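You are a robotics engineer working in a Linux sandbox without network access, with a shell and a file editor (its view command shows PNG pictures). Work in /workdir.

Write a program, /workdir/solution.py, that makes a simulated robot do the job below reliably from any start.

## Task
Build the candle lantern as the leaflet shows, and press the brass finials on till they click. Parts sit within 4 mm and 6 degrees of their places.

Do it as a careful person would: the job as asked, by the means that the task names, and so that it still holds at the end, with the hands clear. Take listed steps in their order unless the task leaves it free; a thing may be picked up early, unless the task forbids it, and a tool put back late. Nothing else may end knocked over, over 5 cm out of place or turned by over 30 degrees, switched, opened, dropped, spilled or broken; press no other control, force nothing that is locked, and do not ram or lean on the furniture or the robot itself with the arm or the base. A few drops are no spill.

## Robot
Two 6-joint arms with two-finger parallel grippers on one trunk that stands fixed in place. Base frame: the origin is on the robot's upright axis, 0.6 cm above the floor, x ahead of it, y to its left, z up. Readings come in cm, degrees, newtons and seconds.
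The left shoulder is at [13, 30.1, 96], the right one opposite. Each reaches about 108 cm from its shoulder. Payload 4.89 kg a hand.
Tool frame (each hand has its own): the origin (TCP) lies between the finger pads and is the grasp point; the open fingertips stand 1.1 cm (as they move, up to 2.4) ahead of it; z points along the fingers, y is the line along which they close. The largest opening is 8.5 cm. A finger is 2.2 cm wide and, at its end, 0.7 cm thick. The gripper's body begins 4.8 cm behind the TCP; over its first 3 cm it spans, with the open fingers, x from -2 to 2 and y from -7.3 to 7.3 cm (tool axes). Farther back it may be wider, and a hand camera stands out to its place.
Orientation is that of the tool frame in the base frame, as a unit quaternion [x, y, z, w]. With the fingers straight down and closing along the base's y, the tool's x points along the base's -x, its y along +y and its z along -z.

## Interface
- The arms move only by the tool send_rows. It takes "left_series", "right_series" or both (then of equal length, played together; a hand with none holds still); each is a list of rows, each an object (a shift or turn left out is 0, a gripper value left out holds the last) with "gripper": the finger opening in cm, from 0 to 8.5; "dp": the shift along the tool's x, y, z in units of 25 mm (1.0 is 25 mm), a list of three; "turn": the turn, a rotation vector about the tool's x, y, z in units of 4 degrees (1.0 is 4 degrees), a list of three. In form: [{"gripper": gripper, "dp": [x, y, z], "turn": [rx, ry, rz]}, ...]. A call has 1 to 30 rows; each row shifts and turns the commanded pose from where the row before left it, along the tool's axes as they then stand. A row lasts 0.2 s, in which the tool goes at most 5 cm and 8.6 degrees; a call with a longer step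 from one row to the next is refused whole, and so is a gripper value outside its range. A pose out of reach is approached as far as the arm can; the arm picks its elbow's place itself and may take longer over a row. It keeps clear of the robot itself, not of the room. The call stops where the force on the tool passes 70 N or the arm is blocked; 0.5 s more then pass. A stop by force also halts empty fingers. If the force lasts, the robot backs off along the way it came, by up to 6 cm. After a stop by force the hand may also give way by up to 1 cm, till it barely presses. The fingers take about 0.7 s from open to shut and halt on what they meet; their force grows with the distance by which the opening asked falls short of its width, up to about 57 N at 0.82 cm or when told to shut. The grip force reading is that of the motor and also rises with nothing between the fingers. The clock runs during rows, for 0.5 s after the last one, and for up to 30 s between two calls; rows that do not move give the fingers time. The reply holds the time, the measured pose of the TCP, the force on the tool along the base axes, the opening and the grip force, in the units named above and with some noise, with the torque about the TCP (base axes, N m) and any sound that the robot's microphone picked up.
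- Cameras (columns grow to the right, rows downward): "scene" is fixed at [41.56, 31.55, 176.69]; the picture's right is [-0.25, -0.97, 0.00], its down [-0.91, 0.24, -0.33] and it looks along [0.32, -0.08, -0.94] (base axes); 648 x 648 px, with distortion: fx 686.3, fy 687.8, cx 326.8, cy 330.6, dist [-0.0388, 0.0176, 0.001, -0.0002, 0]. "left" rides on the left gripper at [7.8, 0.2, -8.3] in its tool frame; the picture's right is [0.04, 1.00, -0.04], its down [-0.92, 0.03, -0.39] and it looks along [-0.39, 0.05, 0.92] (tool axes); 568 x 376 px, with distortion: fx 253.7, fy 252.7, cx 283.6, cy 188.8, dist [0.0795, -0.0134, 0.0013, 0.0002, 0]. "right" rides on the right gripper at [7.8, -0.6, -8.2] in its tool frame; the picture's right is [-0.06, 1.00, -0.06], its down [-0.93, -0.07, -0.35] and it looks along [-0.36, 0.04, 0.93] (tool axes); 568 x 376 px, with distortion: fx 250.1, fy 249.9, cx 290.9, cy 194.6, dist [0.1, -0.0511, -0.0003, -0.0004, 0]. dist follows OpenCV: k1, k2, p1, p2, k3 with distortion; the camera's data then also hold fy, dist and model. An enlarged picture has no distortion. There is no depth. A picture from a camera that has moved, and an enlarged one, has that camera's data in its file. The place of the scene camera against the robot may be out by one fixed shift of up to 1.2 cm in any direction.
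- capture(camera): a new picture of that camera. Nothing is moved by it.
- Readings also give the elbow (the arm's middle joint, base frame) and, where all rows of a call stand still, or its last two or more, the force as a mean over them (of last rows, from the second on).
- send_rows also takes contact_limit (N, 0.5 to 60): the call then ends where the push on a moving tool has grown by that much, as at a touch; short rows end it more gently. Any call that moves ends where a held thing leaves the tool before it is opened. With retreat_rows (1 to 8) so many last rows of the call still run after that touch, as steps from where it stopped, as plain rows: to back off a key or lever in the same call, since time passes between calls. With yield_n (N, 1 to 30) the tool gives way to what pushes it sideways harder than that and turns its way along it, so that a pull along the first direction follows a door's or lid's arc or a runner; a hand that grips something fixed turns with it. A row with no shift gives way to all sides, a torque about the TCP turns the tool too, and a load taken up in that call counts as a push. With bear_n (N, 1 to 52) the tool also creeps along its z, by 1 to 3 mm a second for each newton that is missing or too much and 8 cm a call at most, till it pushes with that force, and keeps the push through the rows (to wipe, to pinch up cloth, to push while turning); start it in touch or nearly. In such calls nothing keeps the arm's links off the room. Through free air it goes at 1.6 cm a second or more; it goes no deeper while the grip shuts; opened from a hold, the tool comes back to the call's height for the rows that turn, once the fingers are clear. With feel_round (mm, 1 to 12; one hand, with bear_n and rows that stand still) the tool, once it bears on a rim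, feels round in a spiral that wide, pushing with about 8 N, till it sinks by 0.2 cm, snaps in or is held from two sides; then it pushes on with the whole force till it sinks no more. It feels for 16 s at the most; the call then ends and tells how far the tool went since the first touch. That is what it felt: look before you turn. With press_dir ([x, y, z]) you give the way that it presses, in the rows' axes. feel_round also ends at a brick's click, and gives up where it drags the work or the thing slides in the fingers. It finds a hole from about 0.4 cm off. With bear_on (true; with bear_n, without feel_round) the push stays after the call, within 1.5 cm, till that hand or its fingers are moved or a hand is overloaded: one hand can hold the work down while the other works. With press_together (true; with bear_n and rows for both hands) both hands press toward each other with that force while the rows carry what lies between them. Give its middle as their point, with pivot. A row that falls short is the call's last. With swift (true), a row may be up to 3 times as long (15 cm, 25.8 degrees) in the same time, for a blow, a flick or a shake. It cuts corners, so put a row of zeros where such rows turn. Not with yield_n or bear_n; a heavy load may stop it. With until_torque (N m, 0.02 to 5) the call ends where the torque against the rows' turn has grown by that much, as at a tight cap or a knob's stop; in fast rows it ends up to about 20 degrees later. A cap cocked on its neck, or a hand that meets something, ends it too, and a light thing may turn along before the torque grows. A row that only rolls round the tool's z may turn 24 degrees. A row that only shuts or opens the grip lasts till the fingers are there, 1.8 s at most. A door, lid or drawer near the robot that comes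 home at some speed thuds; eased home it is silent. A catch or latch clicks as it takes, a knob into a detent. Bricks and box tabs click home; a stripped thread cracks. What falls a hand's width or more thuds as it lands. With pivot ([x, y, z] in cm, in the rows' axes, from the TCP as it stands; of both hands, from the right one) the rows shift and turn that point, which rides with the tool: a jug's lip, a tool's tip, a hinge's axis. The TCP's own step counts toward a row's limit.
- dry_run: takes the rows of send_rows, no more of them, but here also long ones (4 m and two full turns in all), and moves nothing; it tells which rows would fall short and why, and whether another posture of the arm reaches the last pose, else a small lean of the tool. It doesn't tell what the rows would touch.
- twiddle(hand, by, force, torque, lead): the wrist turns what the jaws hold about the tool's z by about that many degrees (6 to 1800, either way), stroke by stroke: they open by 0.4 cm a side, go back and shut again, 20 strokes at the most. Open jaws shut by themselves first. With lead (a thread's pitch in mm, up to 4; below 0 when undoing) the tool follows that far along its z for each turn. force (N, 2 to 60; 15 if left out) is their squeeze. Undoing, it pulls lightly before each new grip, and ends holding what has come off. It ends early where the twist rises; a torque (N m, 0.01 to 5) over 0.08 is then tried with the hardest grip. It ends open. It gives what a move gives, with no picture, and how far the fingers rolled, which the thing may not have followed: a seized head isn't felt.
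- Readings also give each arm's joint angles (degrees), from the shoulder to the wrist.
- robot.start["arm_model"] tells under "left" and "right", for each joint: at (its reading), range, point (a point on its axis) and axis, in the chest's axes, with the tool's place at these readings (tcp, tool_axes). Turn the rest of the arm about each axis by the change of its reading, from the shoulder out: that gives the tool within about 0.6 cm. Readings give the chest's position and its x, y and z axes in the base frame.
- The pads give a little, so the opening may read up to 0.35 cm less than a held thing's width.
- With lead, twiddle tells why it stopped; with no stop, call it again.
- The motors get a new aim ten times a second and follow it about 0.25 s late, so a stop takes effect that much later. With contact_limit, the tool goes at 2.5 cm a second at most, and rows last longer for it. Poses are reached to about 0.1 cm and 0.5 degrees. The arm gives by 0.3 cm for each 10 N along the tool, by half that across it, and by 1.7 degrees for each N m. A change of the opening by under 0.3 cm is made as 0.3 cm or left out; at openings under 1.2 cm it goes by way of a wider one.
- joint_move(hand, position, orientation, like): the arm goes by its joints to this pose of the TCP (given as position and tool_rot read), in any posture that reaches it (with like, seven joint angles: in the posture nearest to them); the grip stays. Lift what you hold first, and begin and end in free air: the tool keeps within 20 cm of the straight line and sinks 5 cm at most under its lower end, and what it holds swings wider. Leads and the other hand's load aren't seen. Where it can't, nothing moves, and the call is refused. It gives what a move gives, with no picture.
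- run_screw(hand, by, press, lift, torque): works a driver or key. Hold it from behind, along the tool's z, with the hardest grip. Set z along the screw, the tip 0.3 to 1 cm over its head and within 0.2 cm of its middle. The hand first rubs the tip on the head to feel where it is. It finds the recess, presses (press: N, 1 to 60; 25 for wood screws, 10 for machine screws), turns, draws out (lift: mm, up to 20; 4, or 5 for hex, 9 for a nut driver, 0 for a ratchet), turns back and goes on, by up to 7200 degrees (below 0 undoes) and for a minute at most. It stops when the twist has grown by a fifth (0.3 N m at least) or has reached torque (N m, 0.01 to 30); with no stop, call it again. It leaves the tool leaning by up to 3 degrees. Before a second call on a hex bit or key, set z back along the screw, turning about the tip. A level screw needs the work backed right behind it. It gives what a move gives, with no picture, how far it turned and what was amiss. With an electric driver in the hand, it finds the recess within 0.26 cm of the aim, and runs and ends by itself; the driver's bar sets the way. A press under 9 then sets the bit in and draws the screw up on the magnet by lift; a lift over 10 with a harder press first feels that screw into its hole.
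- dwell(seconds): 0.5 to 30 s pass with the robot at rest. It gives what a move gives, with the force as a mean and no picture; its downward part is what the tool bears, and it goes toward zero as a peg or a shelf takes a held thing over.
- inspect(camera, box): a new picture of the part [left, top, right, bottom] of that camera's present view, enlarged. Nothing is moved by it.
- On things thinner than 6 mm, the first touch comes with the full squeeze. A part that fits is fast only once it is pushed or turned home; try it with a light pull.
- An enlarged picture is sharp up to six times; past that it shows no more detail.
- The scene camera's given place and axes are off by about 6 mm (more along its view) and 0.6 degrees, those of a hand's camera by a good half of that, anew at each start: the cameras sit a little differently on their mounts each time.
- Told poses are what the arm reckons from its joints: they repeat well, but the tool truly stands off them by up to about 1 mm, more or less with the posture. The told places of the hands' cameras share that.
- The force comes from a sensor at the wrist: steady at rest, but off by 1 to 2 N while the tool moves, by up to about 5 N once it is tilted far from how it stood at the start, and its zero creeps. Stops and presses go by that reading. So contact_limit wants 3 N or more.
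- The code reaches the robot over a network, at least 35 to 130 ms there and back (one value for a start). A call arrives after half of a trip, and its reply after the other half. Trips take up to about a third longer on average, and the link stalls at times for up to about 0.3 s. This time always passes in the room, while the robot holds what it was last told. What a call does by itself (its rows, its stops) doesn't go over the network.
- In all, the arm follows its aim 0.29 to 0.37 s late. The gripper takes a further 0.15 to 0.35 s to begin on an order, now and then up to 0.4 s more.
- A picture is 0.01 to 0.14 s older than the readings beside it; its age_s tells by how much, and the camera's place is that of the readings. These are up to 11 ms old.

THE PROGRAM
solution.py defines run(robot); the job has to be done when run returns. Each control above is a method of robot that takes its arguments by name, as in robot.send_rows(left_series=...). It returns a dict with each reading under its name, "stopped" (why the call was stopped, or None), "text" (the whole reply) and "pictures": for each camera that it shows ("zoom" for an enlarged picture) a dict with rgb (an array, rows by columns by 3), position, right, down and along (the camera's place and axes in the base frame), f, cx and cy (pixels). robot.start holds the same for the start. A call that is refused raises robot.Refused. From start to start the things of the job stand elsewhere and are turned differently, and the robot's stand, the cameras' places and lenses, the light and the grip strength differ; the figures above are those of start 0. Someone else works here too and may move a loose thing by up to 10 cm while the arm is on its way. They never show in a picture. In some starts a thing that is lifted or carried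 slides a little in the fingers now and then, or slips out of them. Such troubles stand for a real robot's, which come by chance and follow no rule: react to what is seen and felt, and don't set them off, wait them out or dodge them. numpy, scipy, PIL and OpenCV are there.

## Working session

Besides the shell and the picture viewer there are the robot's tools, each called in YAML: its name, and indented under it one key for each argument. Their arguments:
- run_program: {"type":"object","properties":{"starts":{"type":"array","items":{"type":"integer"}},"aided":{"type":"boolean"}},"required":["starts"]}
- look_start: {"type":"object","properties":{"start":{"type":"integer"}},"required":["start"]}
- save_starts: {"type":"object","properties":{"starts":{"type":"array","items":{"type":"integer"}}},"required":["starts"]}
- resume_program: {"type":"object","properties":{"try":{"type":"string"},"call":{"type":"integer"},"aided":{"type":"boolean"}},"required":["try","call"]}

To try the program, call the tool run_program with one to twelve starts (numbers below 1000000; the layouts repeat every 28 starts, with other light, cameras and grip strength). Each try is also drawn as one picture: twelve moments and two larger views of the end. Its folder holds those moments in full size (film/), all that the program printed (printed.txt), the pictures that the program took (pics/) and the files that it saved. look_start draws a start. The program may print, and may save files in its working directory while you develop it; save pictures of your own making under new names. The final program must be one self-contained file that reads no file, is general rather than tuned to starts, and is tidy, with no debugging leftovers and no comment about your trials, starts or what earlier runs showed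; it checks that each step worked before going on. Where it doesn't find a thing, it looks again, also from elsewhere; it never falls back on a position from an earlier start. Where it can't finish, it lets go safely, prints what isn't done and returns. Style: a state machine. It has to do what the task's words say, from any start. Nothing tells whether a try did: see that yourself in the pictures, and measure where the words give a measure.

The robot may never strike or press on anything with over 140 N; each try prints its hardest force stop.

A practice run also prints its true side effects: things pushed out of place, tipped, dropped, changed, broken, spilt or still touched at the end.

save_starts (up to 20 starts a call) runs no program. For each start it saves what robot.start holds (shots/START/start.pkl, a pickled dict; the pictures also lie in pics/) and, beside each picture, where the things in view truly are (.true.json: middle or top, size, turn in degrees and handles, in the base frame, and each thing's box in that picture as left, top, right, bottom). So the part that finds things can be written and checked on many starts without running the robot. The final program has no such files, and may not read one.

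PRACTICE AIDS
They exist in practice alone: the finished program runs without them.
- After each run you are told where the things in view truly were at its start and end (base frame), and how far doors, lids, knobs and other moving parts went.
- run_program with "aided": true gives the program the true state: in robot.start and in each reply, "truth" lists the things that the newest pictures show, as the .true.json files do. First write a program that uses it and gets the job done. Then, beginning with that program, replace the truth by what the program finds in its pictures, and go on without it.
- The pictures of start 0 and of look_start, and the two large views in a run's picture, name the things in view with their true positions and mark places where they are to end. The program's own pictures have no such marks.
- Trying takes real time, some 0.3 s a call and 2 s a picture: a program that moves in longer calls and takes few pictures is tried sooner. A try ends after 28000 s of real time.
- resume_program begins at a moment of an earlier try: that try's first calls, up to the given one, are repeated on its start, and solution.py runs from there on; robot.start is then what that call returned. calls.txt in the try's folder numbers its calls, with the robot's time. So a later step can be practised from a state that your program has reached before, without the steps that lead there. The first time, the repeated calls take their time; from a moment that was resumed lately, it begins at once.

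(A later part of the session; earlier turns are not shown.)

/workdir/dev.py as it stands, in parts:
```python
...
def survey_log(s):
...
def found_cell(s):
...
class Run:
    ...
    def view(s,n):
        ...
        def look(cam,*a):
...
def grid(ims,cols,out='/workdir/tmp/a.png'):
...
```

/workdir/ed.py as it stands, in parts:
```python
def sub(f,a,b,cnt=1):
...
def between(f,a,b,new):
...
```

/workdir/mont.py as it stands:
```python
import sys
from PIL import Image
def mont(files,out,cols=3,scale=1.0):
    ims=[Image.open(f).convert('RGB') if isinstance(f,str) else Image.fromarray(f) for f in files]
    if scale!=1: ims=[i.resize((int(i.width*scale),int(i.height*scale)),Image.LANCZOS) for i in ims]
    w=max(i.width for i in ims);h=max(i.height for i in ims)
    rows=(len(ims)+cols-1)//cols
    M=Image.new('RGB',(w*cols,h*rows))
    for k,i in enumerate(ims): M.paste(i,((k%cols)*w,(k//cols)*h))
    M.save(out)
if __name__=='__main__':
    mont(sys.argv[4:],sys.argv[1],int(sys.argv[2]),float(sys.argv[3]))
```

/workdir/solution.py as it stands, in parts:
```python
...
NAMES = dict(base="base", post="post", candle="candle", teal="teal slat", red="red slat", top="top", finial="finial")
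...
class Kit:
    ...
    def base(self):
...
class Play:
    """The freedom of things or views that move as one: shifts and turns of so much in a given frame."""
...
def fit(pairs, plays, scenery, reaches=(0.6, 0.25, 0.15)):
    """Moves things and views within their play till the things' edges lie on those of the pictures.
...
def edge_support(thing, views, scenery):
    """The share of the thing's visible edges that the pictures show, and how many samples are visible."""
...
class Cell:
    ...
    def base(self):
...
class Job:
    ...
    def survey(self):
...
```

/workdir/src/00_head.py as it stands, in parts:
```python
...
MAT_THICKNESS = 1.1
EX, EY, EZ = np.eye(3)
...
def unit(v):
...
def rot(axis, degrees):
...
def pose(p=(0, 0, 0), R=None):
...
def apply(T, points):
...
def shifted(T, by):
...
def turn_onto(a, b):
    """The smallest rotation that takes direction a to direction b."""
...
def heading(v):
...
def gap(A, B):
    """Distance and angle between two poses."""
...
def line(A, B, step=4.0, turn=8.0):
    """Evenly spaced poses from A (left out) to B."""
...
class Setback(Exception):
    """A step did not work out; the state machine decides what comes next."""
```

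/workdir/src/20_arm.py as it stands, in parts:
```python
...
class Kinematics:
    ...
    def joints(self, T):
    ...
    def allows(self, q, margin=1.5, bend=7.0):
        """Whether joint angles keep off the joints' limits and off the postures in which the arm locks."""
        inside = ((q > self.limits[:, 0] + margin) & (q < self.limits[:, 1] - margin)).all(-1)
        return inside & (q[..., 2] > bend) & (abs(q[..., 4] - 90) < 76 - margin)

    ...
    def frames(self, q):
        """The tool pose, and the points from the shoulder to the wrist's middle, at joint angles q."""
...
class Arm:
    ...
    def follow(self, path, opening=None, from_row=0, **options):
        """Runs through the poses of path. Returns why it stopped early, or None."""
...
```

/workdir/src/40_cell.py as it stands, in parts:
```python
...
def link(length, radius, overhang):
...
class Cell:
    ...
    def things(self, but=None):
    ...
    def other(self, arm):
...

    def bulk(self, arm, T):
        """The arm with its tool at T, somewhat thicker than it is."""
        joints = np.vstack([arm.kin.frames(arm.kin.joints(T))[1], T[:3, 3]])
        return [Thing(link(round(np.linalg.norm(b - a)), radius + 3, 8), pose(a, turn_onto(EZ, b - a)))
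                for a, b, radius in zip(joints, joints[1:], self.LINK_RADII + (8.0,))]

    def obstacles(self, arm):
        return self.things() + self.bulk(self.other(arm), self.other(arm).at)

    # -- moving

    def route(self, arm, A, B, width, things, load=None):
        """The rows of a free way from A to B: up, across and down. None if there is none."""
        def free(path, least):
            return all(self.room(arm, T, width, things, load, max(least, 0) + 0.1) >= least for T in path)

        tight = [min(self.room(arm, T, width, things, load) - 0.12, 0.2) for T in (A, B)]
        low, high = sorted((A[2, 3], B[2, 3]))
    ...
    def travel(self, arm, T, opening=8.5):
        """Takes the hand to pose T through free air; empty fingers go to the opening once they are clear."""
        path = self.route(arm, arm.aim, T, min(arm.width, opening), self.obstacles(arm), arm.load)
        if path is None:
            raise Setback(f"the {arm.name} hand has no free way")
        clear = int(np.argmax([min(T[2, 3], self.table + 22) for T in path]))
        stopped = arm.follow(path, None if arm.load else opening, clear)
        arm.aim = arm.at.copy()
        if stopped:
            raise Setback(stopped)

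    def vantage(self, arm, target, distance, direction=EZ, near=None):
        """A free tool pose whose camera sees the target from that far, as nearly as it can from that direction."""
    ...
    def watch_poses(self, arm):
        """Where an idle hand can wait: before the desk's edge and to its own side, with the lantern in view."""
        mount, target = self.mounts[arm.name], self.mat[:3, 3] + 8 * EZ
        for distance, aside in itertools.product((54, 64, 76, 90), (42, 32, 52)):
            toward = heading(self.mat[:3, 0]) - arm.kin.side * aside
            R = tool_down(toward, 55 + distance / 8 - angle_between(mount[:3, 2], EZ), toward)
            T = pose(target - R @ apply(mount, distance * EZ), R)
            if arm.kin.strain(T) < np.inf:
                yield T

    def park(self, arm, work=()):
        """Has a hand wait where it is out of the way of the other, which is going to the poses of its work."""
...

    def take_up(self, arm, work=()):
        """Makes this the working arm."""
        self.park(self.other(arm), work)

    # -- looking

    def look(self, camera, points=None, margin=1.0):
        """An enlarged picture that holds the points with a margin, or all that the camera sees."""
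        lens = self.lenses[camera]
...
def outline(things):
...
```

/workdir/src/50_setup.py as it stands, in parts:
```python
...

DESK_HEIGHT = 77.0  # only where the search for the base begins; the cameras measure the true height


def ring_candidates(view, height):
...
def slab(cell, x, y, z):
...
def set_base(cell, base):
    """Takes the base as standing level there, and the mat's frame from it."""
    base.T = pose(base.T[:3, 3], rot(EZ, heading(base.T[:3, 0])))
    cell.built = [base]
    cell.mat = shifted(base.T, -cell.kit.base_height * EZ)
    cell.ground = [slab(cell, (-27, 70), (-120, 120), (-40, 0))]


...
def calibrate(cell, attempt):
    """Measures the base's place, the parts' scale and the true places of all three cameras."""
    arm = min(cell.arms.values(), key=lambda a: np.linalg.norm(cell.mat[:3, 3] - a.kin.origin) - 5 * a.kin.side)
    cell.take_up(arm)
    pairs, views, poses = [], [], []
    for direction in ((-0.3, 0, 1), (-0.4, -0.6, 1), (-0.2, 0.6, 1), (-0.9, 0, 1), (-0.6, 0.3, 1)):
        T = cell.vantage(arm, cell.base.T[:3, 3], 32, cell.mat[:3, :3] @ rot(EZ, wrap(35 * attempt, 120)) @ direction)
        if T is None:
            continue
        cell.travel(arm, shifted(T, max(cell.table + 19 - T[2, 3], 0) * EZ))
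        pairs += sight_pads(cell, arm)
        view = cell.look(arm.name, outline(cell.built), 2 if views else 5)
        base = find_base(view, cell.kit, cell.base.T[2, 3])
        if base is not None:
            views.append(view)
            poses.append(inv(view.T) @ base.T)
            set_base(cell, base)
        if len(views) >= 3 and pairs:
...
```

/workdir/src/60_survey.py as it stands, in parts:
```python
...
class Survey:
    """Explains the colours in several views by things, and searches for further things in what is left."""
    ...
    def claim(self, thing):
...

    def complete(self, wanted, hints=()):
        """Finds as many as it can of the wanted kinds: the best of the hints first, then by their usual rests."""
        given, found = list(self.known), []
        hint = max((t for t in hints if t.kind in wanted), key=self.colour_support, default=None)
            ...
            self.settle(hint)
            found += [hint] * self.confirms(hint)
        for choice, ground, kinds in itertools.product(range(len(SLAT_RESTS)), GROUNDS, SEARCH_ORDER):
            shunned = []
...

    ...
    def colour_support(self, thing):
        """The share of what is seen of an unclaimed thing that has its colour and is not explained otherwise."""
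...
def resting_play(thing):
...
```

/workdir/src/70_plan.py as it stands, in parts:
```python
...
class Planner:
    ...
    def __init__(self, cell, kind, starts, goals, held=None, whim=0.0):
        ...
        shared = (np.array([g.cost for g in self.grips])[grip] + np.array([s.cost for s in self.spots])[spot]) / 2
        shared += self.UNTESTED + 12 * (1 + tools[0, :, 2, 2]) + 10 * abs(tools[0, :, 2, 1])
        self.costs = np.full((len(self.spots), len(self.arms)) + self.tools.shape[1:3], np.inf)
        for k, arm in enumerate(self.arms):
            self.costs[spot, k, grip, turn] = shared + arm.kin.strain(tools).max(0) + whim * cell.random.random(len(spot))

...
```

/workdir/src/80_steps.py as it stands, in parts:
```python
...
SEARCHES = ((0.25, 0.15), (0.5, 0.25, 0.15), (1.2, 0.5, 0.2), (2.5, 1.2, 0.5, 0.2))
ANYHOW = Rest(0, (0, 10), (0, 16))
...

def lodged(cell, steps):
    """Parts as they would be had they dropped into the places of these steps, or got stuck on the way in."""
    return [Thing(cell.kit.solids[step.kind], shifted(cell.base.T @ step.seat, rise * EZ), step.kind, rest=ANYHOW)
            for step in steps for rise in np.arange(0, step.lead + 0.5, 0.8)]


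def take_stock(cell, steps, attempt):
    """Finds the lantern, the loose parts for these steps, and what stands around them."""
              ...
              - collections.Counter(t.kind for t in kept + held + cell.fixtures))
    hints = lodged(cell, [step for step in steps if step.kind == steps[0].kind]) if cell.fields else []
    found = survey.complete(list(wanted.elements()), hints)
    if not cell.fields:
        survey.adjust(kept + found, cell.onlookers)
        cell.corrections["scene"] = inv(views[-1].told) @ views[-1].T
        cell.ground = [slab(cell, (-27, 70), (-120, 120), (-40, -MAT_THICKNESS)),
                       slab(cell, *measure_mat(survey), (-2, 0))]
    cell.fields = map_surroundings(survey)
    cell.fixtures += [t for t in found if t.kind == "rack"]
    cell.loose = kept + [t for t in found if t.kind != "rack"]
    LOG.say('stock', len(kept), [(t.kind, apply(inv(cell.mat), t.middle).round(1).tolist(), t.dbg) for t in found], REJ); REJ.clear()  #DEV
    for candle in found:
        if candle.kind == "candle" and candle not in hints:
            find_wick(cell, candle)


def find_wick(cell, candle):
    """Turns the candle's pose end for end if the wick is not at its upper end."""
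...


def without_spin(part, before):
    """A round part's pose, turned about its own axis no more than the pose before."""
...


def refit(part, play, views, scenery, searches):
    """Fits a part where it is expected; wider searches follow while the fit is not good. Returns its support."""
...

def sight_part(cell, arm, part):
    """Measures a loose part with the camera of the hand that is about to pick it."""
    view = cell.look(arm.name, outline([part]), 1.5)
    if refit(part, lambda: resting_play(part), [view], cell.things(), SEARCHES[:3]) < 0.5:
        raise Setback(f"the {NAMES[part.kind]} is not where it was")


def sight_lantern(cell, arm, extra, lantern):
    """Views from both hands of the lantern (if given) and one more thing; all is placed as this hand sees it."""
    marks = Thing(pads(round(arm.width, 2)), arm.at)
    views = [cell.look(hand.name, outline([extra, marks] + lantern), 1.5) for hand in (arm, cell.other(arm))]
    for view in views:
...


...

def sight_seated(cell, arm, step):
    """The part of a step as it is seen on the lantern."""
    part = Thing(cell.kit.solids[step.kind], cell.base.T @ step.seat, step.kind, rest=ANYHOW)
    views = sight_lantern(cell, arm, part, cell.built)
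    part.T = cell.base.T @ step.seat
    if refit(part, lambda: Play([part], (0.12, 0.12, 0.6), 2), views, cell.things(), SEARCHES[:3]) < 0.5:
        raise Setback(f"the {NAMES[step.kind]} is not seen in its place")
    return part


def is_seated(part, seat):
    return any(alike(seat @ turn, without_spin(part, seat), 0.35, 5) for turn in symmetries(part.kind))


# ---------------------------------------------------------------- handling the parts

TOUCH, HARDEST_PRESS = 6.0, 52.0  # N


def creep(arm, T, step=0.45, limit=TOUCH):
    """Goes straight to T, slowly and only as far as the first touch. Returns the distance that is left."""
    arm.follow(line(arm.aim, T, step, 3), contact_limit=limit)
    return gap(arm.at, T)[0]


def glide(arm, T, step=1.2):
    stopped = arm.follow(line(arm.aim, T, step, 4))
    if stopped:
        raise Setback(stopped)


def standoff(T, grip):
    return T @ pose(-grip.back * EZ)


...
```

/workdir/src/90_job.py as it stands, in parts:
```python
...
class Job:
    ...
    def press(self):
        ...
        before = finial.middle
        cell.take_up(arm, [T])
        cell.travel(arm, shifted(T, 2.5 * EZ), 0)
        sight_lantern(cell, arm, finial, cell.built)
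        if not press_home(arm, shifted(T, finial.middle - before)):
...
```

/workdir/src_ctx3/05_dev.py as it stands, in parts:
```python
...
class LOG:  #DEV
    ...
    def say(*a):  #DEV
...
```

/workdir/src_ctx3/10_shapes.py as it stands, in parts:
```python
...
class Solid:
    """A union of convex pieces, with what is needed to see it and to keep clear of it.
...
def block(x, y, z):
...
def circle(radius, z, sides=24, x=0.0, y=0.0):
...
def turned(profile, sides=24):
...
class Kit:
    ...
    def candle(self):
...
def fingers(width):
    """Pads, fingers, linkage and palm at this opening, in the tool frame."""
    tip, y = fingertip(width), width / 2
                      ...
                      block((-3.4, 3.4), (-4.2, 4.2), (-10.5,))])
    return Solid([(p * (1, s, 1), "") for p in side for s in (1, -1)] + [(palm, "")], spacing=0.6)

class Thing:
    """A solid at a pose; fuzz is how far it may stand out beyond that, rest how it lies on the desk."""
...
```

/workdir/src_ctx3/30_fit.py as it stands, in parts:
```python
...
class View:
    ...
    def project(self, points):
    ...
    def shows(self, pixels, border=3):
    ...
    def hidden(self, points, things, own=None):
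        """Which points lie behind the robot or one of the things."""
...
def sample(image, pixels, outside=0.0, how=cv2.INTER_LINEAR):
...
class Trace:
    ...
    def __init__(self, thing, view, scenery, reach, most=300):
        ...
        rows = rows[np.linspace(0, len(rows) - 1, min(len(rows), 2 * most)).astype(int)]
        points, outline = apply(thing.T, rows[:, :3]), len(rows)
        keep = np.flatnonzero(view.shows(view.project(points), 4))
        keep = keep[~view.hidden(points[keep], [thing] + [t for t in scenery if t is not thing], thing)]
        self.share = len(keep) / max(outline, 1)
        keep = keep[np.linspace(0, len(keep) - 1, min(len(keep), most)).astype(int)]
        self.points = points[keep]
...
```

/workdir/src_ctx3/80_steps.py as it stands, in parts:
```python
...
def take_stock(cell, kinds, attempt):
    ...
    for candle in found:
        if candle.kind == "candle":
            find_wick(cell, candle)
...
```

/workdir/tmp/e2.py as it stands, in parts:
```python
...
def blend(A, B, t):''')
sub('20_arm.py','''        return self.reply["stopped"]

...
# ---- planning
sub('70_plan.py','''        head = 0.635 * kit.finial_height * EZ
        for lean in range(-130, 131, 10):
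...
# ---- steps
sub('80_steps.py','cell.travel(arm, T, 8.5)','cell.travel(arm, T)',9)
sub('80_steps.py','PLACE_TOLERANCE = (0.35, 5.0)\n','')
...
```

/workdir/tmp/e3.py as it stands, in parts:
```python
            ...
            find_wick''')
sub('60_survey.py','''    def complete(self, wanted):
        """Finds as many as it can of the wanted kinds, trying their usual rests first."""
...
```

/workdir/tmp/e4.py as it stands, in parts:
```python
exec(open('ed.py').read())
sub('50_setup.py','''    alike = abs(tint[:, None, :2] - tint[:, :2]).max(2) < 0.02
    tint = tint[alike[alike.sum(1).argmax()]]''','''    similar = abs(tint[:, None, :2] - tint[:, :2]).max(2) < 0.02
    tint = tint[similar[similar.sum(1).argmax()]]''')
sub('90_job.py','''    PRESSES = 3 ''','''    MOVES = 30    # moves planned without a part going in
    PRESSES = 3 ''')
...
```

```bash
cd /workdir && cp -r src src_ctx4 && ls runs | tail -12 && cat tmp/plan.py tmp/plan.sh tmp/det.sh && cat py
```

```text
010_start15
010_start16
010_start17
010_start57
011_start0
012_start0
013_start0
013_start1
013_start10
013_start16
013_start3
013_start5
from dev import *
def lean(T): return round(angle_between(T[:3,2],-EZ))
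def do(mv):
    a,b=mv;p=a.spot.part;p.T=b.spot.T
    return f'{a.arm.name[0].upper()}{lean(a.T)}>{lean(b.T)}'
def sim(s,verbose=False):
    cell,tiers=found_cell(s);out=[];t0=time.time();worst=0;steps=leaflet_steps(cell.kit,tiers);aside=[]
    for k in range(6):
        T,way=base_place(cell,steps)
        p=next(itertools.chain(way,hemmed_in(cell,T,steps)),None)
        if p is not None:
            mv=move_aside(cell,p);out.append('ASIDE-'+p.kind+(do(mv) if mv else 'FAIL'))
            if not mv: break
        elif T is not cell.base.T:
            out.append('BASE%.1f/%.0f'%gap(T,cell.base.T));mv=Planner(cell,'base',[Spot(cell.base.T,0.0,part=cell.base)],[Spot(T,0.0)]).first_move();out[-1]+=do(mv) if mv else 'FAIL';cell.base.T=T
        else: break
    for step in steps:
        txt=''
        for k in range(6):
            t1=time.time()
            goal=seat_of(cell.base.T,step);parts=[p for p in cell.loose if p.kind==step.kind]
            P=Planner(cell,step.kind,[spot_of(cell,p) for p in parts],[goal]);mv=P.first_move()
            if mv is None:
                d=lambda o:min(np.linalg.norm(o.middle-p.middle) for p in parts)
                for o in sorted([o for o in cell.loose if o not in parts+aside and d(o)<11],key=d):
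                    mv=move_aside(cell,o)
                    if mv: aside.append(o);txt+='(aside-'+o.kind+')';break
            worst=max(worst,time.time()-t1)
            if mv is None:
                txt+='FAIL(%s%s)'%('' if np.isfinite(P.costs[P.goals]).any() else 'goal','' if np.isfinite(P.costs[P.starts]).any() else 'start')
                p=parts[0];break
            a,b=mv;p=a.spot.part;txt+=do(mv)
            o=cell.other(a.arm)
            if not [T for T in cell.watch_poses(o) if all(clearance(*cell.balls(a.arm,W),cell.bulk(o,T),4)>=4 for W in (a.T,b.T))]: txt+='NOPARK'
            if verbose: print(step.kind,txt,round(P.total),len(P.tested),round(time.time()-t1,1),round(a.opening-a.grip.width,1),round(b.opening-a.grip.width,1),a.arm.kin.joints(a.T).round(),a.arm.kin.joints(b.T).round())
            if b.spot is goal: break
        cell.loose.remove(p);p.T=cell.base.T@step.seat;cell.built.append(p)
        if verbose or txt.count('>')!=1 or 'A' in txt: out.append(step.kind[0]+':'+txt)
    print(s,round(time.time()-t0),round(worst),' '.join(out),flush=True)
a=sys.argv[1:]
for s in [int(x) for x in a if x!='v']: sim(s,'v' in a)
(timeout 570 ./py tmp/plan.py 0 1 2 3 4 5 6 7 8 > tmp/o1.txt & timeout 570 ./py tmp/plan.py 37 10 11 12 13 14 15 16 17 > tmp/o2.txt; wait); cat tmp/o1.txt tmp/o2.txt
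./py tmp/det.py 0 1 2 3 4 5 6 7 8 > tmp/o1.txt & ./py tmp/det.py 37 10 11 12 13 14 15 16 17 57 > tmp/o2.txt; wait; cat tmp/o1.txt tmp/o2.txt | sed "s/'//g" | cut -c1-330
#!/bin/bash
cd /workdir; PYTHONPATH=/workdir:$PYTHONPATH OMP_NUM_THREADS=1 OPENBLAS_NUM_THREADS=1 exec python3 "$@"
```

```bash
cd /workdir && cat > tmp/park.py <<'E'
from dev import *
for s in [0,1,3,8,11,13,15,16,17,2]:
    cell,tiers=found_cell(s)
    print(s,'mat',cell.mat[:3,3].round(0),round(heading(cell.mat[:3,0])))
    for arm in cell.arms.values():
        print('  ',arm.name,[(tuple(T[:3,3].round().astype(int).tolist()),int(arm.kin.joints(T)[0])) for T in cell.watch_poses(arm)])
E
./py tmp/park.py | sed 's/, /,/g'
```

```text
0 mat [84. 17. 77.] -3
   left [((56,40,109),-31),((53,35,109),-25),((61,45,109),-34),((49,46,112),-47),((45,40,112),-44),((55,52,112),-46),((41,54,116),-68),((35,46,116),-80),((48,61,116),-61),((31,63,120),-91),((23,53,120),-119),((39,72,120),-76)]
   right [((57,-7,109),15),((53,-2,109),26),((62,-12,109),5),((50,-14,113),8),((45,-7,113),25),((56,-19,113),-4),((41,-21,117),-8),((35,-13,117),22),((48,-28,117),-22),((31,-30,121),-86),((24,-20,121),-6),((40,-39,121),-56)]
1 mat [86. 18. 77.] -1
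   left [((61,44,110),-33),((57,39,110),-28),((65,48,110),-34),((54,50,113),-46),((49,44,113),-45),((60,55,113),-45),((45,58,117),-65),((39,51,117),-72),((53,65,117),-58),((36,68,121),-84),((28,58,121),-103),((45,76,121),-72)]
   right [((56,-3,108),21),((53,3,108),31),((61,-8,108),11),((49,-8,112),17),((45,-2,112),32),((54,-15,112),3),((40,-15,116),7),((35,-7,116),34),((46,-23,116),-11),((29,-24,120),-43),((22,-13,120),41),((37,-33,120),-47)]
3 mat [85.  2. 77.] -9
   left [((62,30,108),-14),((58,26,108),-8),((67,34,108),-17),((56,37,111),-26),((51,32,111),-21),((63,42,111),-28),((49,46,115),-45),((42,39,115),-45),((57,52,115),-42),((40,57,119),-68),((31,48,119),-86),((51,64,119),-58)]
   right [((54,-18,108),4),((51,-13,108),17),((58,-23,108),-4),((47,-23,112),-4),((43,-16,112),15),((52,-30,112),-17),((37,-30,116),-29),((32,-21,116),8),((43,-38,116),-40),((26,-37,120),-115),((20,-26,120),0),((33,-47,120),-79)]
8 mat [76. 47. 78.] 15
   left [((44,64,110),-69),((41,59,110),-70),((47,70,110),-67),((36,69,114),-84),((32,62,114),-92),((40,76,114),-78),((26,74,117),-101),((21,65,117),-117),((31,83,117),-90),((13,81,121),-114),((8,70,121),-134),((20,91,121),-101)]
   right [((59,15,110),32),((53,18,110),40),((65,12,110),25),((54,7,114),27),((47,11,114),38),((61,3,114),18),((48,-3,118),18),((40,2,118),35),((57,-7,118),7),((41,-15,122),-1),((31,-8,122),25),((53,-20,122),-10)]
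11 mat [84. 35. 77.] 6
   left [((54,56,110),-51),((51,50,110),-48),((58,60,110),-51),((46,61,113),-66),((42,54,113),-68),((51,67,113),-62),((36,67,117),-84),((31,59,117),-96),((42,75,117),-75),((25,75,121),-101),((19,64,121),-121),((33,85,121),-88)]
   right [((60,8,108),28),((55,13,108),37),((65,4,108),21),((53,1,112),25),((48,7,112),37),((60,-4,112),15),((46,-8,116),17),((39,0,116),36),((54,-14,116),3),((37,-18,120),-1),((28,-9,120),35),((47,-25,120),-17)]
13 mat [86. -3. 77.] -13
   left [((63,25,110),-11),((58,21,110),-4),((68,29,110),-14),((57,33,113),-23),((51,27,113),-16),((64,37,113),-25),((50,42,117),-41),((43,35,117),-41),((58,47,117),-39),((41,52,121),-65),((32,44,121),-85),((51,59,121),-55)]
   right [((54,-19,109),5),((52,-13,109),18),((57,-24,109),-6),((45,-23,112),-2),((43,-15,112),18),((49,-30,112),-18),((35,-28,116),-27),((31,-19,116),19),((40,-36,116),-45),((23,-34,120),-85),((18,-23,120),30),((29,-45,120),-101)]
15 mat [78. 41. 77.] 8
   left [((49,63,108),-59),((45,58,108),-59),((53,68,108),-57),((42,69,111),-72),((37,62,111),-77),((47,75,111),-67),((32,76,115),-87),((27,68,115),-99),((39,83,115),-79),((22,84,119),-101),((15,74,119),-116),((30,94,119),-89)]
   right [((56,11,108),32),((52,15,108),41),((62,8,108),25),((51,4,112),29),((45,9,112),40),((57,0,112),19),((44,-5,116),21),((36,1,116),40),((52,-11,116),8),((35,-16,120),3),((26,-8,120),39),((46,-23,120),-12)]
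16 mat [90.  5. 77.] -11
   left [((67,33,109),-18),((62,28,109),-12),((72,36,109),-20),((61,40,113),-29),((55,34,113),-25),((67,44,113),-30),((53,49,117),-46),((46,41,117),-46),((61,54,117),-43),((44,59,121),-65),((36,50,121),-79),((54,66,121),-57)]
   right [((58,-12,110),12),((56,-6,110),24),((61,-17,110),1),((50,-16,113),7),((47,-9,113),26),((54,-23,113),-7),((39,-22,117),-4),((36,-12,117),30),((45,-30,117),-28),((27,-28,121),-50),((23,-17,121),45),((34,-38,121),-80)]
17 mat [81. 31. 77.] 7
   left [((51,51,108),-45),((48,46,108),-41),((55,56,108),-46),((44,57,112),-62),((40,50,112),-63),((49,63,112),-59),((34,63,116),-83),((29,54,116),-99),((40,71,116),-74),((23,71,120),-103),((17,60,120),-129),((30,80,120),-88)]
   right [((59,1,108),22),((55,6,108),31),((65,-2,108),15),((54,-6,112),16),((48,-1,112),29),((60,-10,112),7),((46,-15,116),5),((39,-8,116),24),((55,-20,116),-5),((38,-26,120),-22),((29,-18,120),8),((48,-32,120),-27)]
2 mat [86.  1. 77.] -13
   left [((64,30,108),-14),((59,26,108),-8),((69,33,108),-16),((58,37,112),-26),((53,32,112),-21),((65,42,112),-27),((51,46,116),-43),((44,40,116),-43),((60,52,116),-40),((43,57,120),-64),((34,49,120),-78),((53,64,120),-55)]
   right [((55,-17,108),7),((52,-11,108),20),((58,-22,108),-2),((46,-21,112),0),((43,-14,112),20),((51,-28,112),-14),((36,-27,116),-21),((32,-18,116),20),((42,-35,116),-39),((24,-34,120),-83),((19,-23,120),25),((31,-44,120),-89)]
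```

```bash
cd /workdir && grep -n -B6 "fell short" runs/013_start3/log.txt | cut -c1-200 | head -30; cat > tmp/park.py <<'E'
from dev import *
def radial(k,q):
    q=np.radians(q);return k.upper*np.sin(q[1])+k.fore*np.sin(q[1]+q[2])+k.wrist*np.cos(q[3]-q[1]-q[2])
for s in [0,3,8,13,15]:
    cell,tiers=found_cell(s)
    print(s,'mat',cell.mat[:3,3].round(0),round(heading(cell.mat[:3,0])))
    for arm in cell.arms.values():
        print('  ',arm.name,round(arm.kin.offset,1),arm.kin.origin,[(int(radial(arm.kin,arm.kin.joints(T))),int(arm.kin.joints(T)[0])) for T in cell.watch_poses(arm)])
E
./py tmp/park.py | sed 's/, /,/g'
```

```text
232-216 455    > left 19 {'contact_limit': 15.0} [88.22, 36.8, 98.86] w 6.51 F [-1.5, 1.9, -2.8] 
233-216 455 SURVEY cpu 98
234-217 457    > left 6  [81.58, 20.09, 99.12] w 8.52 F [-1.0, 2.1, -1.9] 
235-219 459    > right 4  [46.6, -23.32, 111.73] w 8.52 F [0.0, -0.3, -0.5] 
236-220 460    > left 5  [72.47, 8.49, 99.16] w 8.52 F [-1.4, 2.2, -2.4] 
237-222 463    > right 8  [27.64, -25.52, 117.31] w 8.52 F [-0.4, 0.2, 0.1] 
238:222 463 SETBACK the right arm fell short by 8.4 cm and 3 degrees
0 mat [84. 17. 77.] -3
   left -13.4 [ 6.   41.99 95.99] [(38,-31),(31,-25),(46,-34),(33,-47),(23,-44),(44,-46),(30,-68),(15,-80),(43,-61),(32,-91),(16,-119),(47,-76)]
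   right 13.4 [  6.   -42.01  95.99] [(43,15),(44,26),(46,5),(33,8),(34,25),(38,-4),(20,-8),(21,22),(28,-22),(0,-86),(1,-6),(20,-56)]
3 mat [85.  2. 77.] -9
   left -13.4 [ 6.   42.   95.98] [(45,-14),(40,-8),(53,-17),(39,-26),(31,-21),(49,-28),(34,-45),(22,-45),(47,-42),(33,-68),(16,-86),(49,-58)]
   right 13.4 [  6.   -42.    95.98] [(38,4),(38,17),(41,-4),(28,-4),(28,15),(33,-17),(14,-29),(15,8),(23,-40),(0,-115),(0,0),(18,-79)]
8 mat [76. 47. 78.] 15
   left -13.4 [ 5.99 41.99 96.01] [(35,-69),(26,-70),(45,-67),(34,-84),(23,-92),(46,-78),(37,-101),(24,-117),(49,-90),(44,-114),(31,-134),(57,-101)]
   right 13.4 [  5.99 -42.01  96.01] [(60,32),(59,40),(64,25),(51,27),(49,38),(56,18),(39,18),(37,35),(47,7),(25,-1),(21,25),(38,-10)]
13 mat [86. -3. 77.] -13
   left -13.4 [ 5.99 42.   96.  ] [(46,-11),(40,-4),(54,-14),(39,-23),(31,-16),(50,-25),(34,-41),(21,-41),(47,-39),(32,-65),(14,-85),(48,-55)]
   right 13.4 [  5.99 -42.    96.  ] [(36,5),(38,18),(38,-6),(26,-2),(28,18),(29,-18),(10,-27),(16,19),(18,-45),(0,-85),(5,30),(10,-101)]
15 mat [78. 41. 77.] 8
   left -13.4 [ 6.   42.02 96.01] [(41,-59),(32,-59),(49,-57),(40,-72),(29,-77),(50,-67),(42,-87),(29,-99),(54,-79),(48,-101),(35,-116),(61,-89)]
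   right 13.4 [  6.   -41.98  96.01] [(58,32),(59,41),(61,25),(48,29),(49,40),(52,19),(36,21),(37,40),(41,8),(20,3),(22,39),(30,-12)]
```

```bash
cd /workdir && grep -h wick runs/013_*/log.txt | cut -c1-100; cat > tmp/w.py <<'E'
from dev import *
ims=[]
for s in (3,0,5,10,16,1):
    r=Run(f'013_start{s}')
    n=[int(l.split()[0]) for l in open(r.dir+'/log.txt') if ' wick ' in l][0]
    v=r.view(n);c=r.cell(n);cd=[t for t in c.loose if t.kind=='candle'][0]
    im=v.rgb.copy();h=c.kit.candle_height
    for z in (h+1.3,-1.3):
        p=v.project(apply(cd.T,z*EZ));cv2.circle(im,tuple(p.round().astype(int)),3,(255,0,0),-1)
    ims.append(cv2.resize(im,(430,430),interpolation=cv2.INTER_AREA))
grid(ims,3)
E
./py tmp/w.py
```

```text
34 46 wick scene [0.01, 0.12, 0.24, 0.25]
114 214 wick scene [0.01, 0.1, 0.23, 0.28]
35 40 wick scene [0.01, 0.07, 0.15, 0.17]
35 39 wick scene [0.01, 0.08, 0.19, 0.22]
36 73 wick left [0.01, 0.02, 0.17, 0.24]
40 49 wick scene [0.01, 0.05, 0.18, 0.21]Traceback (most recent call last):
  File "/workdir/tmp/w.py", line 5, in <module>
    n=[int(l.split()[0]) for l in open(r.dir+'/log.txt') if ' wick ' in l][0]
      ~~~~~~~~~~~~~~~~~~~~~~~~~~~~~~~~~~~~~~~~~~~~~~~~~~~~~~~~~~~~~~~~~~~~^^^
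IndexError: list index out of range
```

View /workdir/tmp/a.png

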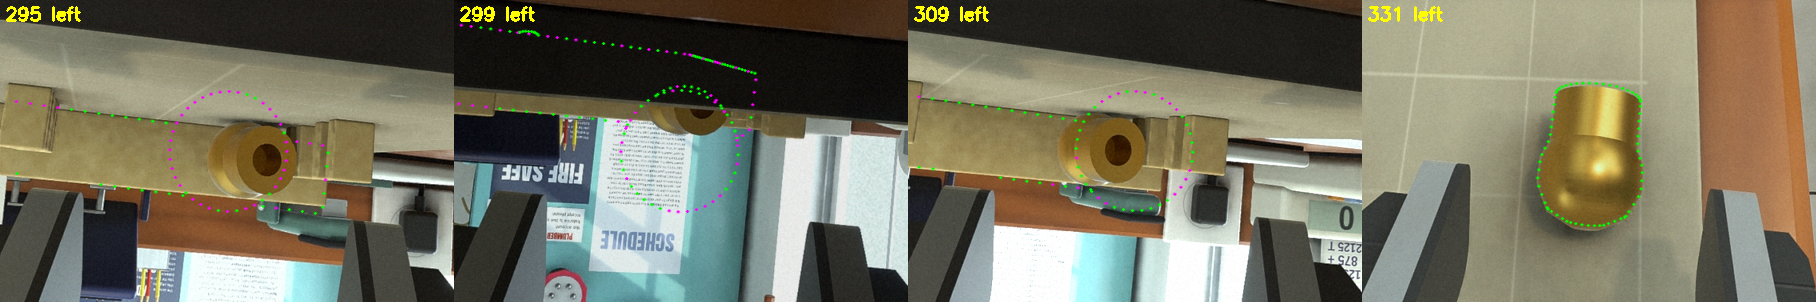

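```bash
cd /workdir && sed -i 's/(3,0,5,10,16,1)/(3,0,5,10,16)/; s/grid(ims,3)/grid(ims,5)/; s/(430,430)/(360,360)/' tmp/w.py && ./py tmp/w.py
```

```text
(no output)
```

View /workdir/tmp/a.png

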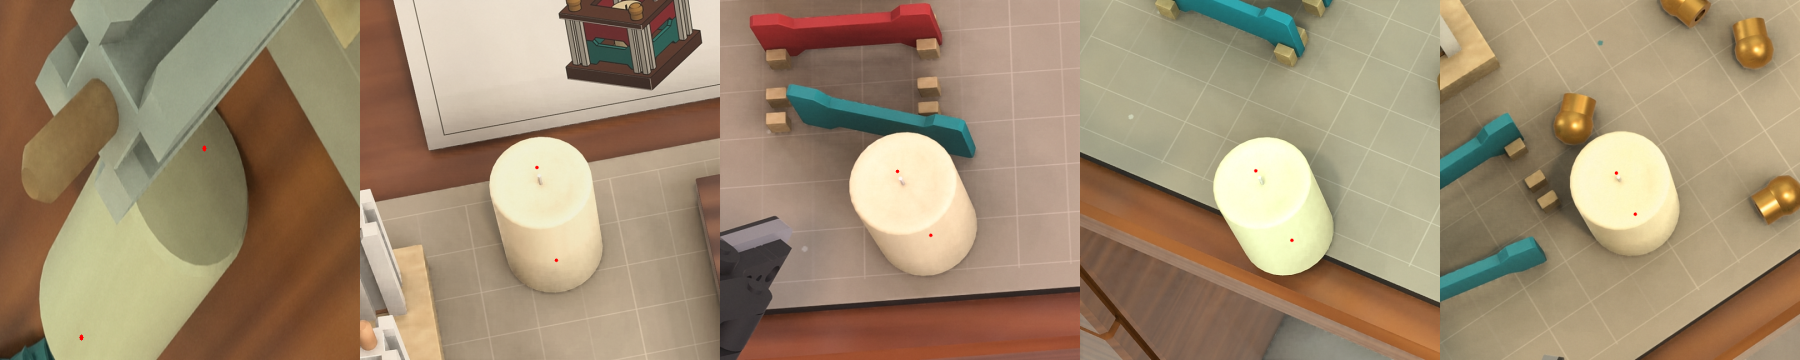

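```bash
cd /workdir && cat > tmp/e1.py <<'E'
exec(open('ed.py').read())
# 1 gripper box
sub('10_shapes.py','''    return Solid([(p * (1, s, 1), "") for p in side for s in (1, -1)] + [(palm, "")], spacing=0.6)''',
'''    plug = block((-5.35, -3.2), (-1.6, 1.6), (-12.1, -8.4))
    return Solid([(p * (1, s, 1), "") for p in side for s in (1, -1)] + [(palm, ""), (plug, "")], spacing=0.6)''')
sub('10_shapes.py','"""Pads, fingers, linkage and palm at','"""Pads, fingers, linkage, palm and plug at')
# singularity
sub('20_arm.py','''        return inside & (q[..., 2] > bend) & (abs(q[..., 4] - 90) < 76 - margin)''',
'''        lift, fore = np.radians(q[..., 1]), np.radians(q[..., 1] + q[..., 2])
        out = self.upper * np.sin(lift) + self.fore * np.sin(fore) + self.wrist * np.cos(np.radians(q[..., 3]) - fore)
        return inside & (q[..., 2] > bend) & (abs(q[..., 4] - 90) < 76 - margin) & (out > 8 + margin)''')
# bulk, go
between('40_cell.py','    def bulk(self','    # -- moving','''    def bulk(self, arm, T, extra=3):
        """The arm with its tool at T, thicker than it is by so much."""
        joints = np.vstack([arm.kin.frames(arm.kin.joints(T))[1], T[:3, 3]])
        return [Thing(link(round(np.linalg.norm(b - a)), radius + extra, 5 + extra), pose(a, turn_onto(EZ, b - a)))
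                for a, b, radius in zip(joints, joints[1:], self.LINK_RADII + (8.0,))]

    def obstacles(self, arm, extra=3):
        return self.things() + self.bulk(self.other(arm), self.other(arm).at, extra)

''')
between('40_cell.py','        path = self.route(arm, arm.aim, T, min(','        clear = int(','''        for extra in (3, -1):
            path = self.route(arm, arm.aim, T, min(arm.width, opening), self.obstacles(arm, extra), arm.load)
            if path:
                break
        else:
            raise Setback(f"the {arm.name} hand has no free way")
''')
sub('40_cell.py','stopped = arm.follow(path, None if arm.load else opening, clear)','stopped = arm.follow(path + [T], None if arm.load else opening, clear)')
sub('40_cell.py','clear = int(np.argmax([min(T[2, 3], self.table + 22) for T in path]))','clear = int(np.argmax([min(P[2, 3], self.table + 22) for P in path]))')
sub('40_cell.py','''        for distance, aside in itertools.product((54, 64, 76, 90), (42, 32, 52)):''','''        for distance, aside in itertools.chain(itertools.product((54, 64, 76), (42, 32, 52)),
                                               itertools.product((76, 90, 100), (64, 52, 76))):''')
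sub('40_cell.py','''        self.park(self.other(arm), work)
''','''        self.park(self.other(arm), work)

    def go(self, arm, T, opening=8.5):
        self.take_up(arm, [T])
        self.travel(arm, T, opening)
''')
sub('40_cell.py','def take_up(self, arm, work=()):','def take_up(self, arm, work):')
sub('50_setup.py','''    cell.take_up(arm)
''','')
sub('50_setup.py','cell.travel(arm, shifted(T, max(','cell.go(arm, shifted(T, max(')
sub('50_setup.py','slab(cell, (-27, 70), (-120, 120), (-40, 0))','slab(cell, *DESK, (-40, 0))')
sub('50_setup.py','''the cameras measure the true height
''','''the cameras measure the true height
DESK = (-42, 70), (-120, 120)  # ranges of x and y about the base within which the arms keep above the desk
''')
sub('80_steps.py','slab(cell, (-27, 70), (-120, 120), (-40, -MAT_THICKNESS)),\n                       slab(','slab(cell, *DESK, (-40, -MAT_THICKNESS)), slab(')
sub('80_steps.py','''            cell.take_up(arm, [T])
            cell.travel(arm, T)
''','''            cell.go(arm, T)
''')
sub('80_steps.py','''                    cell.take_up(arm, [T])
                    cell.travel(arm, T)
''','''                    cell.go(arm, T)
''')
sub('90_job.py','''        cell.take_up(arm, [T])
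        cell.travel(arm, shifted(T, 2.5 * EZ), 0)
''','''        cell.go(arm, shifted(T, 2.5 * EZ), 0)
''')
# camera elevation
sub('70_plan.py','''10 * abs(tools[0, :, 2, 1])
''','''10 * abs(tools[0, :, 2, 1])
        shared += 20 * (0.5 - tools[0, :, 2, :3] @ unit(cell.mounts["left"][:3, 3] - 4 * EZ)).clip(0)  # a low camera
''')
# wick
between('80_steps.py','def find_wick','def without_spin','''def wick_evidence(cell, view, candle, end):
    """Above 0 if the view shows a thin stub at the upper end of the candle posed so, below 0 if it shows none."""
    heights = cell.kit.candle_height + np.linspace(0.3, 0.75, 6)
    stub = apply(end, np.outer(heights, EZ))
    stub = stub[view.shows(view.project(stub)) & ~view.hidden(stub, [candle])]
    if len(stub) < 3 or view.hidden(apply(end, turned([(0.6, z) for z in heights], 8)), cell.things(candle)).any():
        return 0.0
    pixels_per_cm = view.f / np.linalg.norm(stub[0] - view.T[:3, 3])
    disc = cv2.getStructuringElement(cv2.MORPH_ELLIPSE, (round(0.4 * pixels_per_cm) | 1,) * 2)
    grey = np.log(cv2.GaussianBlur(view.rgb.mean(2, dtype=np.float32), (0, 0), 1) + 10)
    ridges = cv2.morphologyEx(grey, cv2.MORPH_CLOSE, disc) - cv2.morphologyEx(grey, cv2.MORPH_OPEN, disc)
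    contrast = np.median(sample(cv2.dilate(ridges, disc), view.project(stub)[None]))
    LOG.say('wick', view.camera, contrast)  #DEV
    return float(np.clip(contrast - 0.08, -0.05, 0.1))


def find_wick(cell, candle):
    """Turns the candle's pose end for end if the wick is not at its upper end."""
    ends = candle.T, candle.T @ pose(cell.kit.candle_height * EZ, rot(EY, 180))
    arm = min(cell.arms.values(), key=lambda a: np.linalg.norm(candle.middle - a.kin.origin))

    def views():
        yield cell.look("scene", outline([candle]), 1.5)
        for aside in (0.3 * unit(arm.kin.origin - candle.middle), 0.5 * ends[0][:3, 2], 0.5 * ends[1][:3, 2]):
            T = cell.vantage(arm, candle.middle, 32, EZ + aside)
            if T is not None:
                cell.go(arm, T)
                yield cell.look(arm.name, outline([candle]), 1.5)

    lead = 0.0
    for view in views():
        lead += wick_evidence(cell, view, candle, ends[0]) - wick_evidence(cell, view, candle, ends[1])
        if abs(lead) > 0.06:
            break
    candle.T = ends[lead < 0]


''')
# creep / glide
between('80_steps.py','def creep','def standoff','''def creep(arm, T, step=0.45, limit=TOUCH):
    """Goes straight to T, slowly and only as far as the first touch. Returns how far short of T that came."""
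    touched = arm.follow(line(arm.aim, T, step, 3) + [T], contact_limit=limit)
    return gap(arm.at, T)[0] if touched else 0.0


def glide(arm, T, step=1.2):
    stopped = arm.follow(line(arm.aim, T, step, 4) + [T])
    if stopped:
        raise Setback(stopped)


''')
sub('80_steps.py','6.0, 52.0','6.0, 55.0')
sub('30_fit.py','''        points, outline = apply(thing.T, rows[:, :3]), len(rows)
''','''        points = apply(thing.T, rows[:, :3])
''')
sub('30_fit.py','''        self.share = len(keep) / max(outline, 1)
''','')
E
python3 tmp/e1.py && cat > tmp/w.py <<'E'
from dev import *
for s in (3,15,0,13,14):
    cell,V=survey_log(s);c2,_=found_cell(s)
    cd=[t for t in c2.loose if t.kind=='candle'][0]
    ends = cd.T, cd.T @ pose(c2.kit.candle_height * EZ, rot(EY, 180))
    out=[]
    for v in sum(V.values(),[]):
        LOG.lines.clear();r=[]
        for e in ends:
            LOG.lines.clear();wick_evidence(c2,v,cd,e);r.append(LOG.lines[0].split()[-1][:4] if LOG.lines else '-')
        if r!=['-','-']: out.append(v.camera[0]+str(round(v.f/np.linalg.norm(cd.middle-v.T[:3,3])))+':'+'/'.join(r))
    print(s,cd.T[:3,2].round(1),*out)
for s in (3,0,5,10,16):
    r=Run(f'013_start{s}')
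    n=[int(l.split()[0]) for l in open(r.dir+'/log.txt') if ' wick ' in l][0]
    c=r.cell(n);cd=[t for t in c.loose if t.kind=='candle'][0]
    for m in [k for k in r.V if n-2<=k<=n]:
        LOG.lines.clear();v=r.view(m)
        print(s,m,[round(wick_evidence(c,v,cd,e),2) for e in (cd.T, cd.T @ pose(c.kit.candle_height * EZ, rot(EY, 180)))],[l[9:20] for l in LOG.lines])
E
./py tmp/w.py
```

```text
3 [0.1 1.  0. ] s6:0.03/0.00 l6:-/0.0 l7:-/0.0 r4:-/0.0 s12:0.25/0.01 s6:0.03/0.00 l6:-/0.00 r3:-/0.0
15 [1.  0.1 0. ] s6:-/0.00 l7:-/0.0 l9:-/0.10 r5:-/0.01 s11:-/0.01 s6:-/0.0 r3:-/0.0
0 [ 0. -0.  1.] s6:0.01/- l12:0.02/- l9:0.11/- l13:0.10/- l7:0.01/- l8:0.00/- r5:0.00/- s15:0.07/- s15:0.12/- s14:0.23/- s6:0.01/- l5:0.02/- r4:0.0/-
13 [-0. -0.  1.] s6:0.07/- l7:0.05/- l7:0.01/- r6:0.01/- s12:0.07/- s6:0.02/- l7:0.00/- r4:0.0/-
14 [-0.  0.  1.] s5:0.00/- l8:0.03/- s12:0.01/- s5:0.00/- l6:0.01/-
3 34 [-0.04, 0.1] ['scene 0.039', 'scene 0.720']
3 36 [0.0, 0.0] []
0 32 [-0.04, 0.0] ['scene 0.039']
0 33 [0.03, 0.0] ['scene 0.109']
0 34 [0.1, 0.0] ['scene 0.239']
5 38 [0.0, 0.0] []
5 39 [-0.03, 0.0] ['scene 0.050']
5 40 [0.05, 0.0] ['scene 0.129']
10 33 [-0.0, 0.0] ['scene 0.079']
10 34 [0.02, 0.0] ['scene 0.100']
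10 35 [0.03, 0.0] ['scene 0.109']
16 33 [0.04, 0.0] ['scene 0.119']
16 34 [-0.05, 0.0] ['scene 0.029']
16 35 [0.1, 0.0] ['scene 0.219']
```

```bash
cd /workdir && cat > tmp/e2.py <<'E'
exec(open('ed.py').read())
sub('80_steps.py','np.clip(contrast - 0.08, -0.05, 0.1)','np.clip(contrast - 0.06, -0.03, 0.2)')
sub('80_steps.py','''    lead = 0.0
''','''    lead = 0.03 * candle.T[2, 2]  # it is unlikely to stand on its wick
''')
sub('80_steps.py','abs(lead) > 0.06','abs(lead) > 0.05')
between('80_steps.py','def sight_part','def sight_lantern','''def sight_part(cell, arm, part):
    """Measures a loose part with the camera of the hand that is about to pick it."""
    view, before = cell.look(arm.name, outline([part]), 1.5), part.T
    support = refit(part, lambda: resting_play(part), [view], cell.things(), SEARCHES[:3])
    LOG.say('  colour', Survey(cell, [view], cell.things(part)).colour_support(part))  #DEV
    if support + 0.3 * Survey(cell, [view], cell.things(part)).colour_support(part) < 0.8 and support < 0.85:
        part.T = before
        raise Setback(f"the {NAMES[part.kind]} is not where it was")


''')
between('80_steps.py','def sight_seated','def is_seated','''def sight_seated(cell, arm, step):
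    """The part of a step as it is seen on the lantern; if it does not show from here, the hand looks from elsewhere."""
    part = Thing(cell.kit.solids[step.kind], cell.base.T @ step.seat, step.kind, rest=ANYHOW)
    for direction in (None, (-0.5, 0.4, 1), (-0.5, -0.4, 1)):
        if direction and (T := cell.vantage(arm, part.middle, 30, cell.base.T[:3, :3] @ direction)) is not None:
            cell.go(arm, T)
        views = sight_lantern(cell, arm, part, cell.built)
        part.T = cell.base.T @ step.seat
        if refit(part, lambda: Play([part], (0.12, 0.12, 0.6), 2), views, cell.things(), SEARCHES[:3]) > 0.67:
            return part
    raise Setback(f"the {NAMES[step.kind]} is not seen in its place")


''')
between('60_survey.py','    def complete','        for choice, ground, kinds in','''    def likeliest(self, things):
        """Of some things in exact poses, the one whose edges show best, if they show well. It is claimed."""
        def support(thing):
            share, count = edge_support(thing, self.views, self.known)
            return share * count / (count + 6)

        things = sorted(things, key=support)[-4:]
        for thing in things:
            fit([(thing, view) for view in self.views], [Play([thing], (0.1, 0.1, 0.4), 2)], self.known, (0.5, 0.2))
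        best = max(things, key=support, default=None)
        LOG.say('likeliest', *[(support(t), self.colour_support(t)) for t in things])  #DEV
        if best is None or support(best) < 0.7:
            return []
        self.claim(best)
        return [best]

    def complete(self, wanted):
        """Finds as many as it can of the wanted kinds, trying their usual ways of resting first."""
        given, found = list(self.known), []
''')
between('80_steps.py','    hints = lodged(','    if not cell.fields:','''    inside = survey.likeliest(lodged(cell, steps)) if cell.fields and steps and wanted[steps[0].kind] else []
    found = survey.complete(list((wanted - collections.Counter(t.kind for t in inside)).elements()))
''')
sub('80_steps.py','cell.loose = kept + [t for','cell.loose = kept + inside + [t for')
sub('80_steps.py','if candle.kind == "candle" and candle not in hints:','if candle.kind == "candle":')
between('80_steps.py','def lodged','def take_stock','''def lodged(cell, steps):
    """Parts as they would be had they dropped into one of the next places, or got stuck on the way in."""
    return [Thing(cell.kit.solids[step.kind], shifted(cell.base.T @ step.seat, rise * EZ), step.kind, rest=ANYHOW)
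            for step in steps if step.kind == steps[0].kind for rise in np.arange(0, step.lead + 0.5, 0.4)]


''')
E
python3 tmp/e2.py && cat src/*.py > solution.py && python3 tmp/lint.py | tail -20; grep -n "colour_support\|def totals" -n src/60_survey.py | head; (bash tmp/plan.sh)
```

```text
undefined self in top
undefined out in top
undefined inner in top
undefined z in top
undefined rise in top
undefined r in top
undefined half in top
undefined arch in top
undefined side in top
undefined grip in top
undefined marks in top
undefined a in top
undefined b in top
undefined points in top
undefined colour in top
unused globals {'run'}
unused methods []
unused attrs {'total', 'way', 'tested'}
long [308, 336, 352, 726, 1035, 1112, 1588, 1685, 2058]
75:        LOG.say('likeliest', *[(support(t), self.colour_support(t)) for t in things])  #DEV
104:            if thing is None or self.colour_support(thing) < 0.2:
164:    def totals(self, maps, R, p, skin):
182:    def colour_support(self, thing):
221:        thing.dbg = (round(support, 2), count, round(self.colour_support(thing), 2))  #DEV
222:        if support < 0.62 or count < 25 or self.colour_support(thing) < 0.2:
0 21 5 f:L12>10R20>70
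1 51 8 ASIDE-finialL5>0 t:L33>60L72>18 t:R60>30L72>18 t:(aside-red)R6>0R31>60L72>18 t:(aside-red)R10>0(aside-red)L4>0R26>75L72>18 r:R15>75L54>36 r:R15>75L54>36 r:L15>75L54>36 r:L27>75R54>36
2 20 5 f:R2>0L20>70
3 12 2 c:L18>10L70>20
4 18 3 t:R1>0L0>0
5 22 4 f:L43>40R20>70
6 32 5 r:R27>27L0>0 f:L10>10R20>70
7 16 3 
8 23 4 
37 23 5 BASE4.2/8L0>0 r:R0>0L0>0
10 15 1 ASIDE-finialL7>10 BASE4.2/8L0>0
11 18 3 f:L16>0L70>20
12 21 5 f:L21>20R60>30
13 28 5 f:L0>0R20>70 f:L12>10R20>70
14 14 2 
15 18 1 c:L18>10L60>30
16 29 9 BASE4.2/24L8>8 r:R1>0L9>9 f:R42>40L20>70
17 15 2 f:FAIL(start)
```

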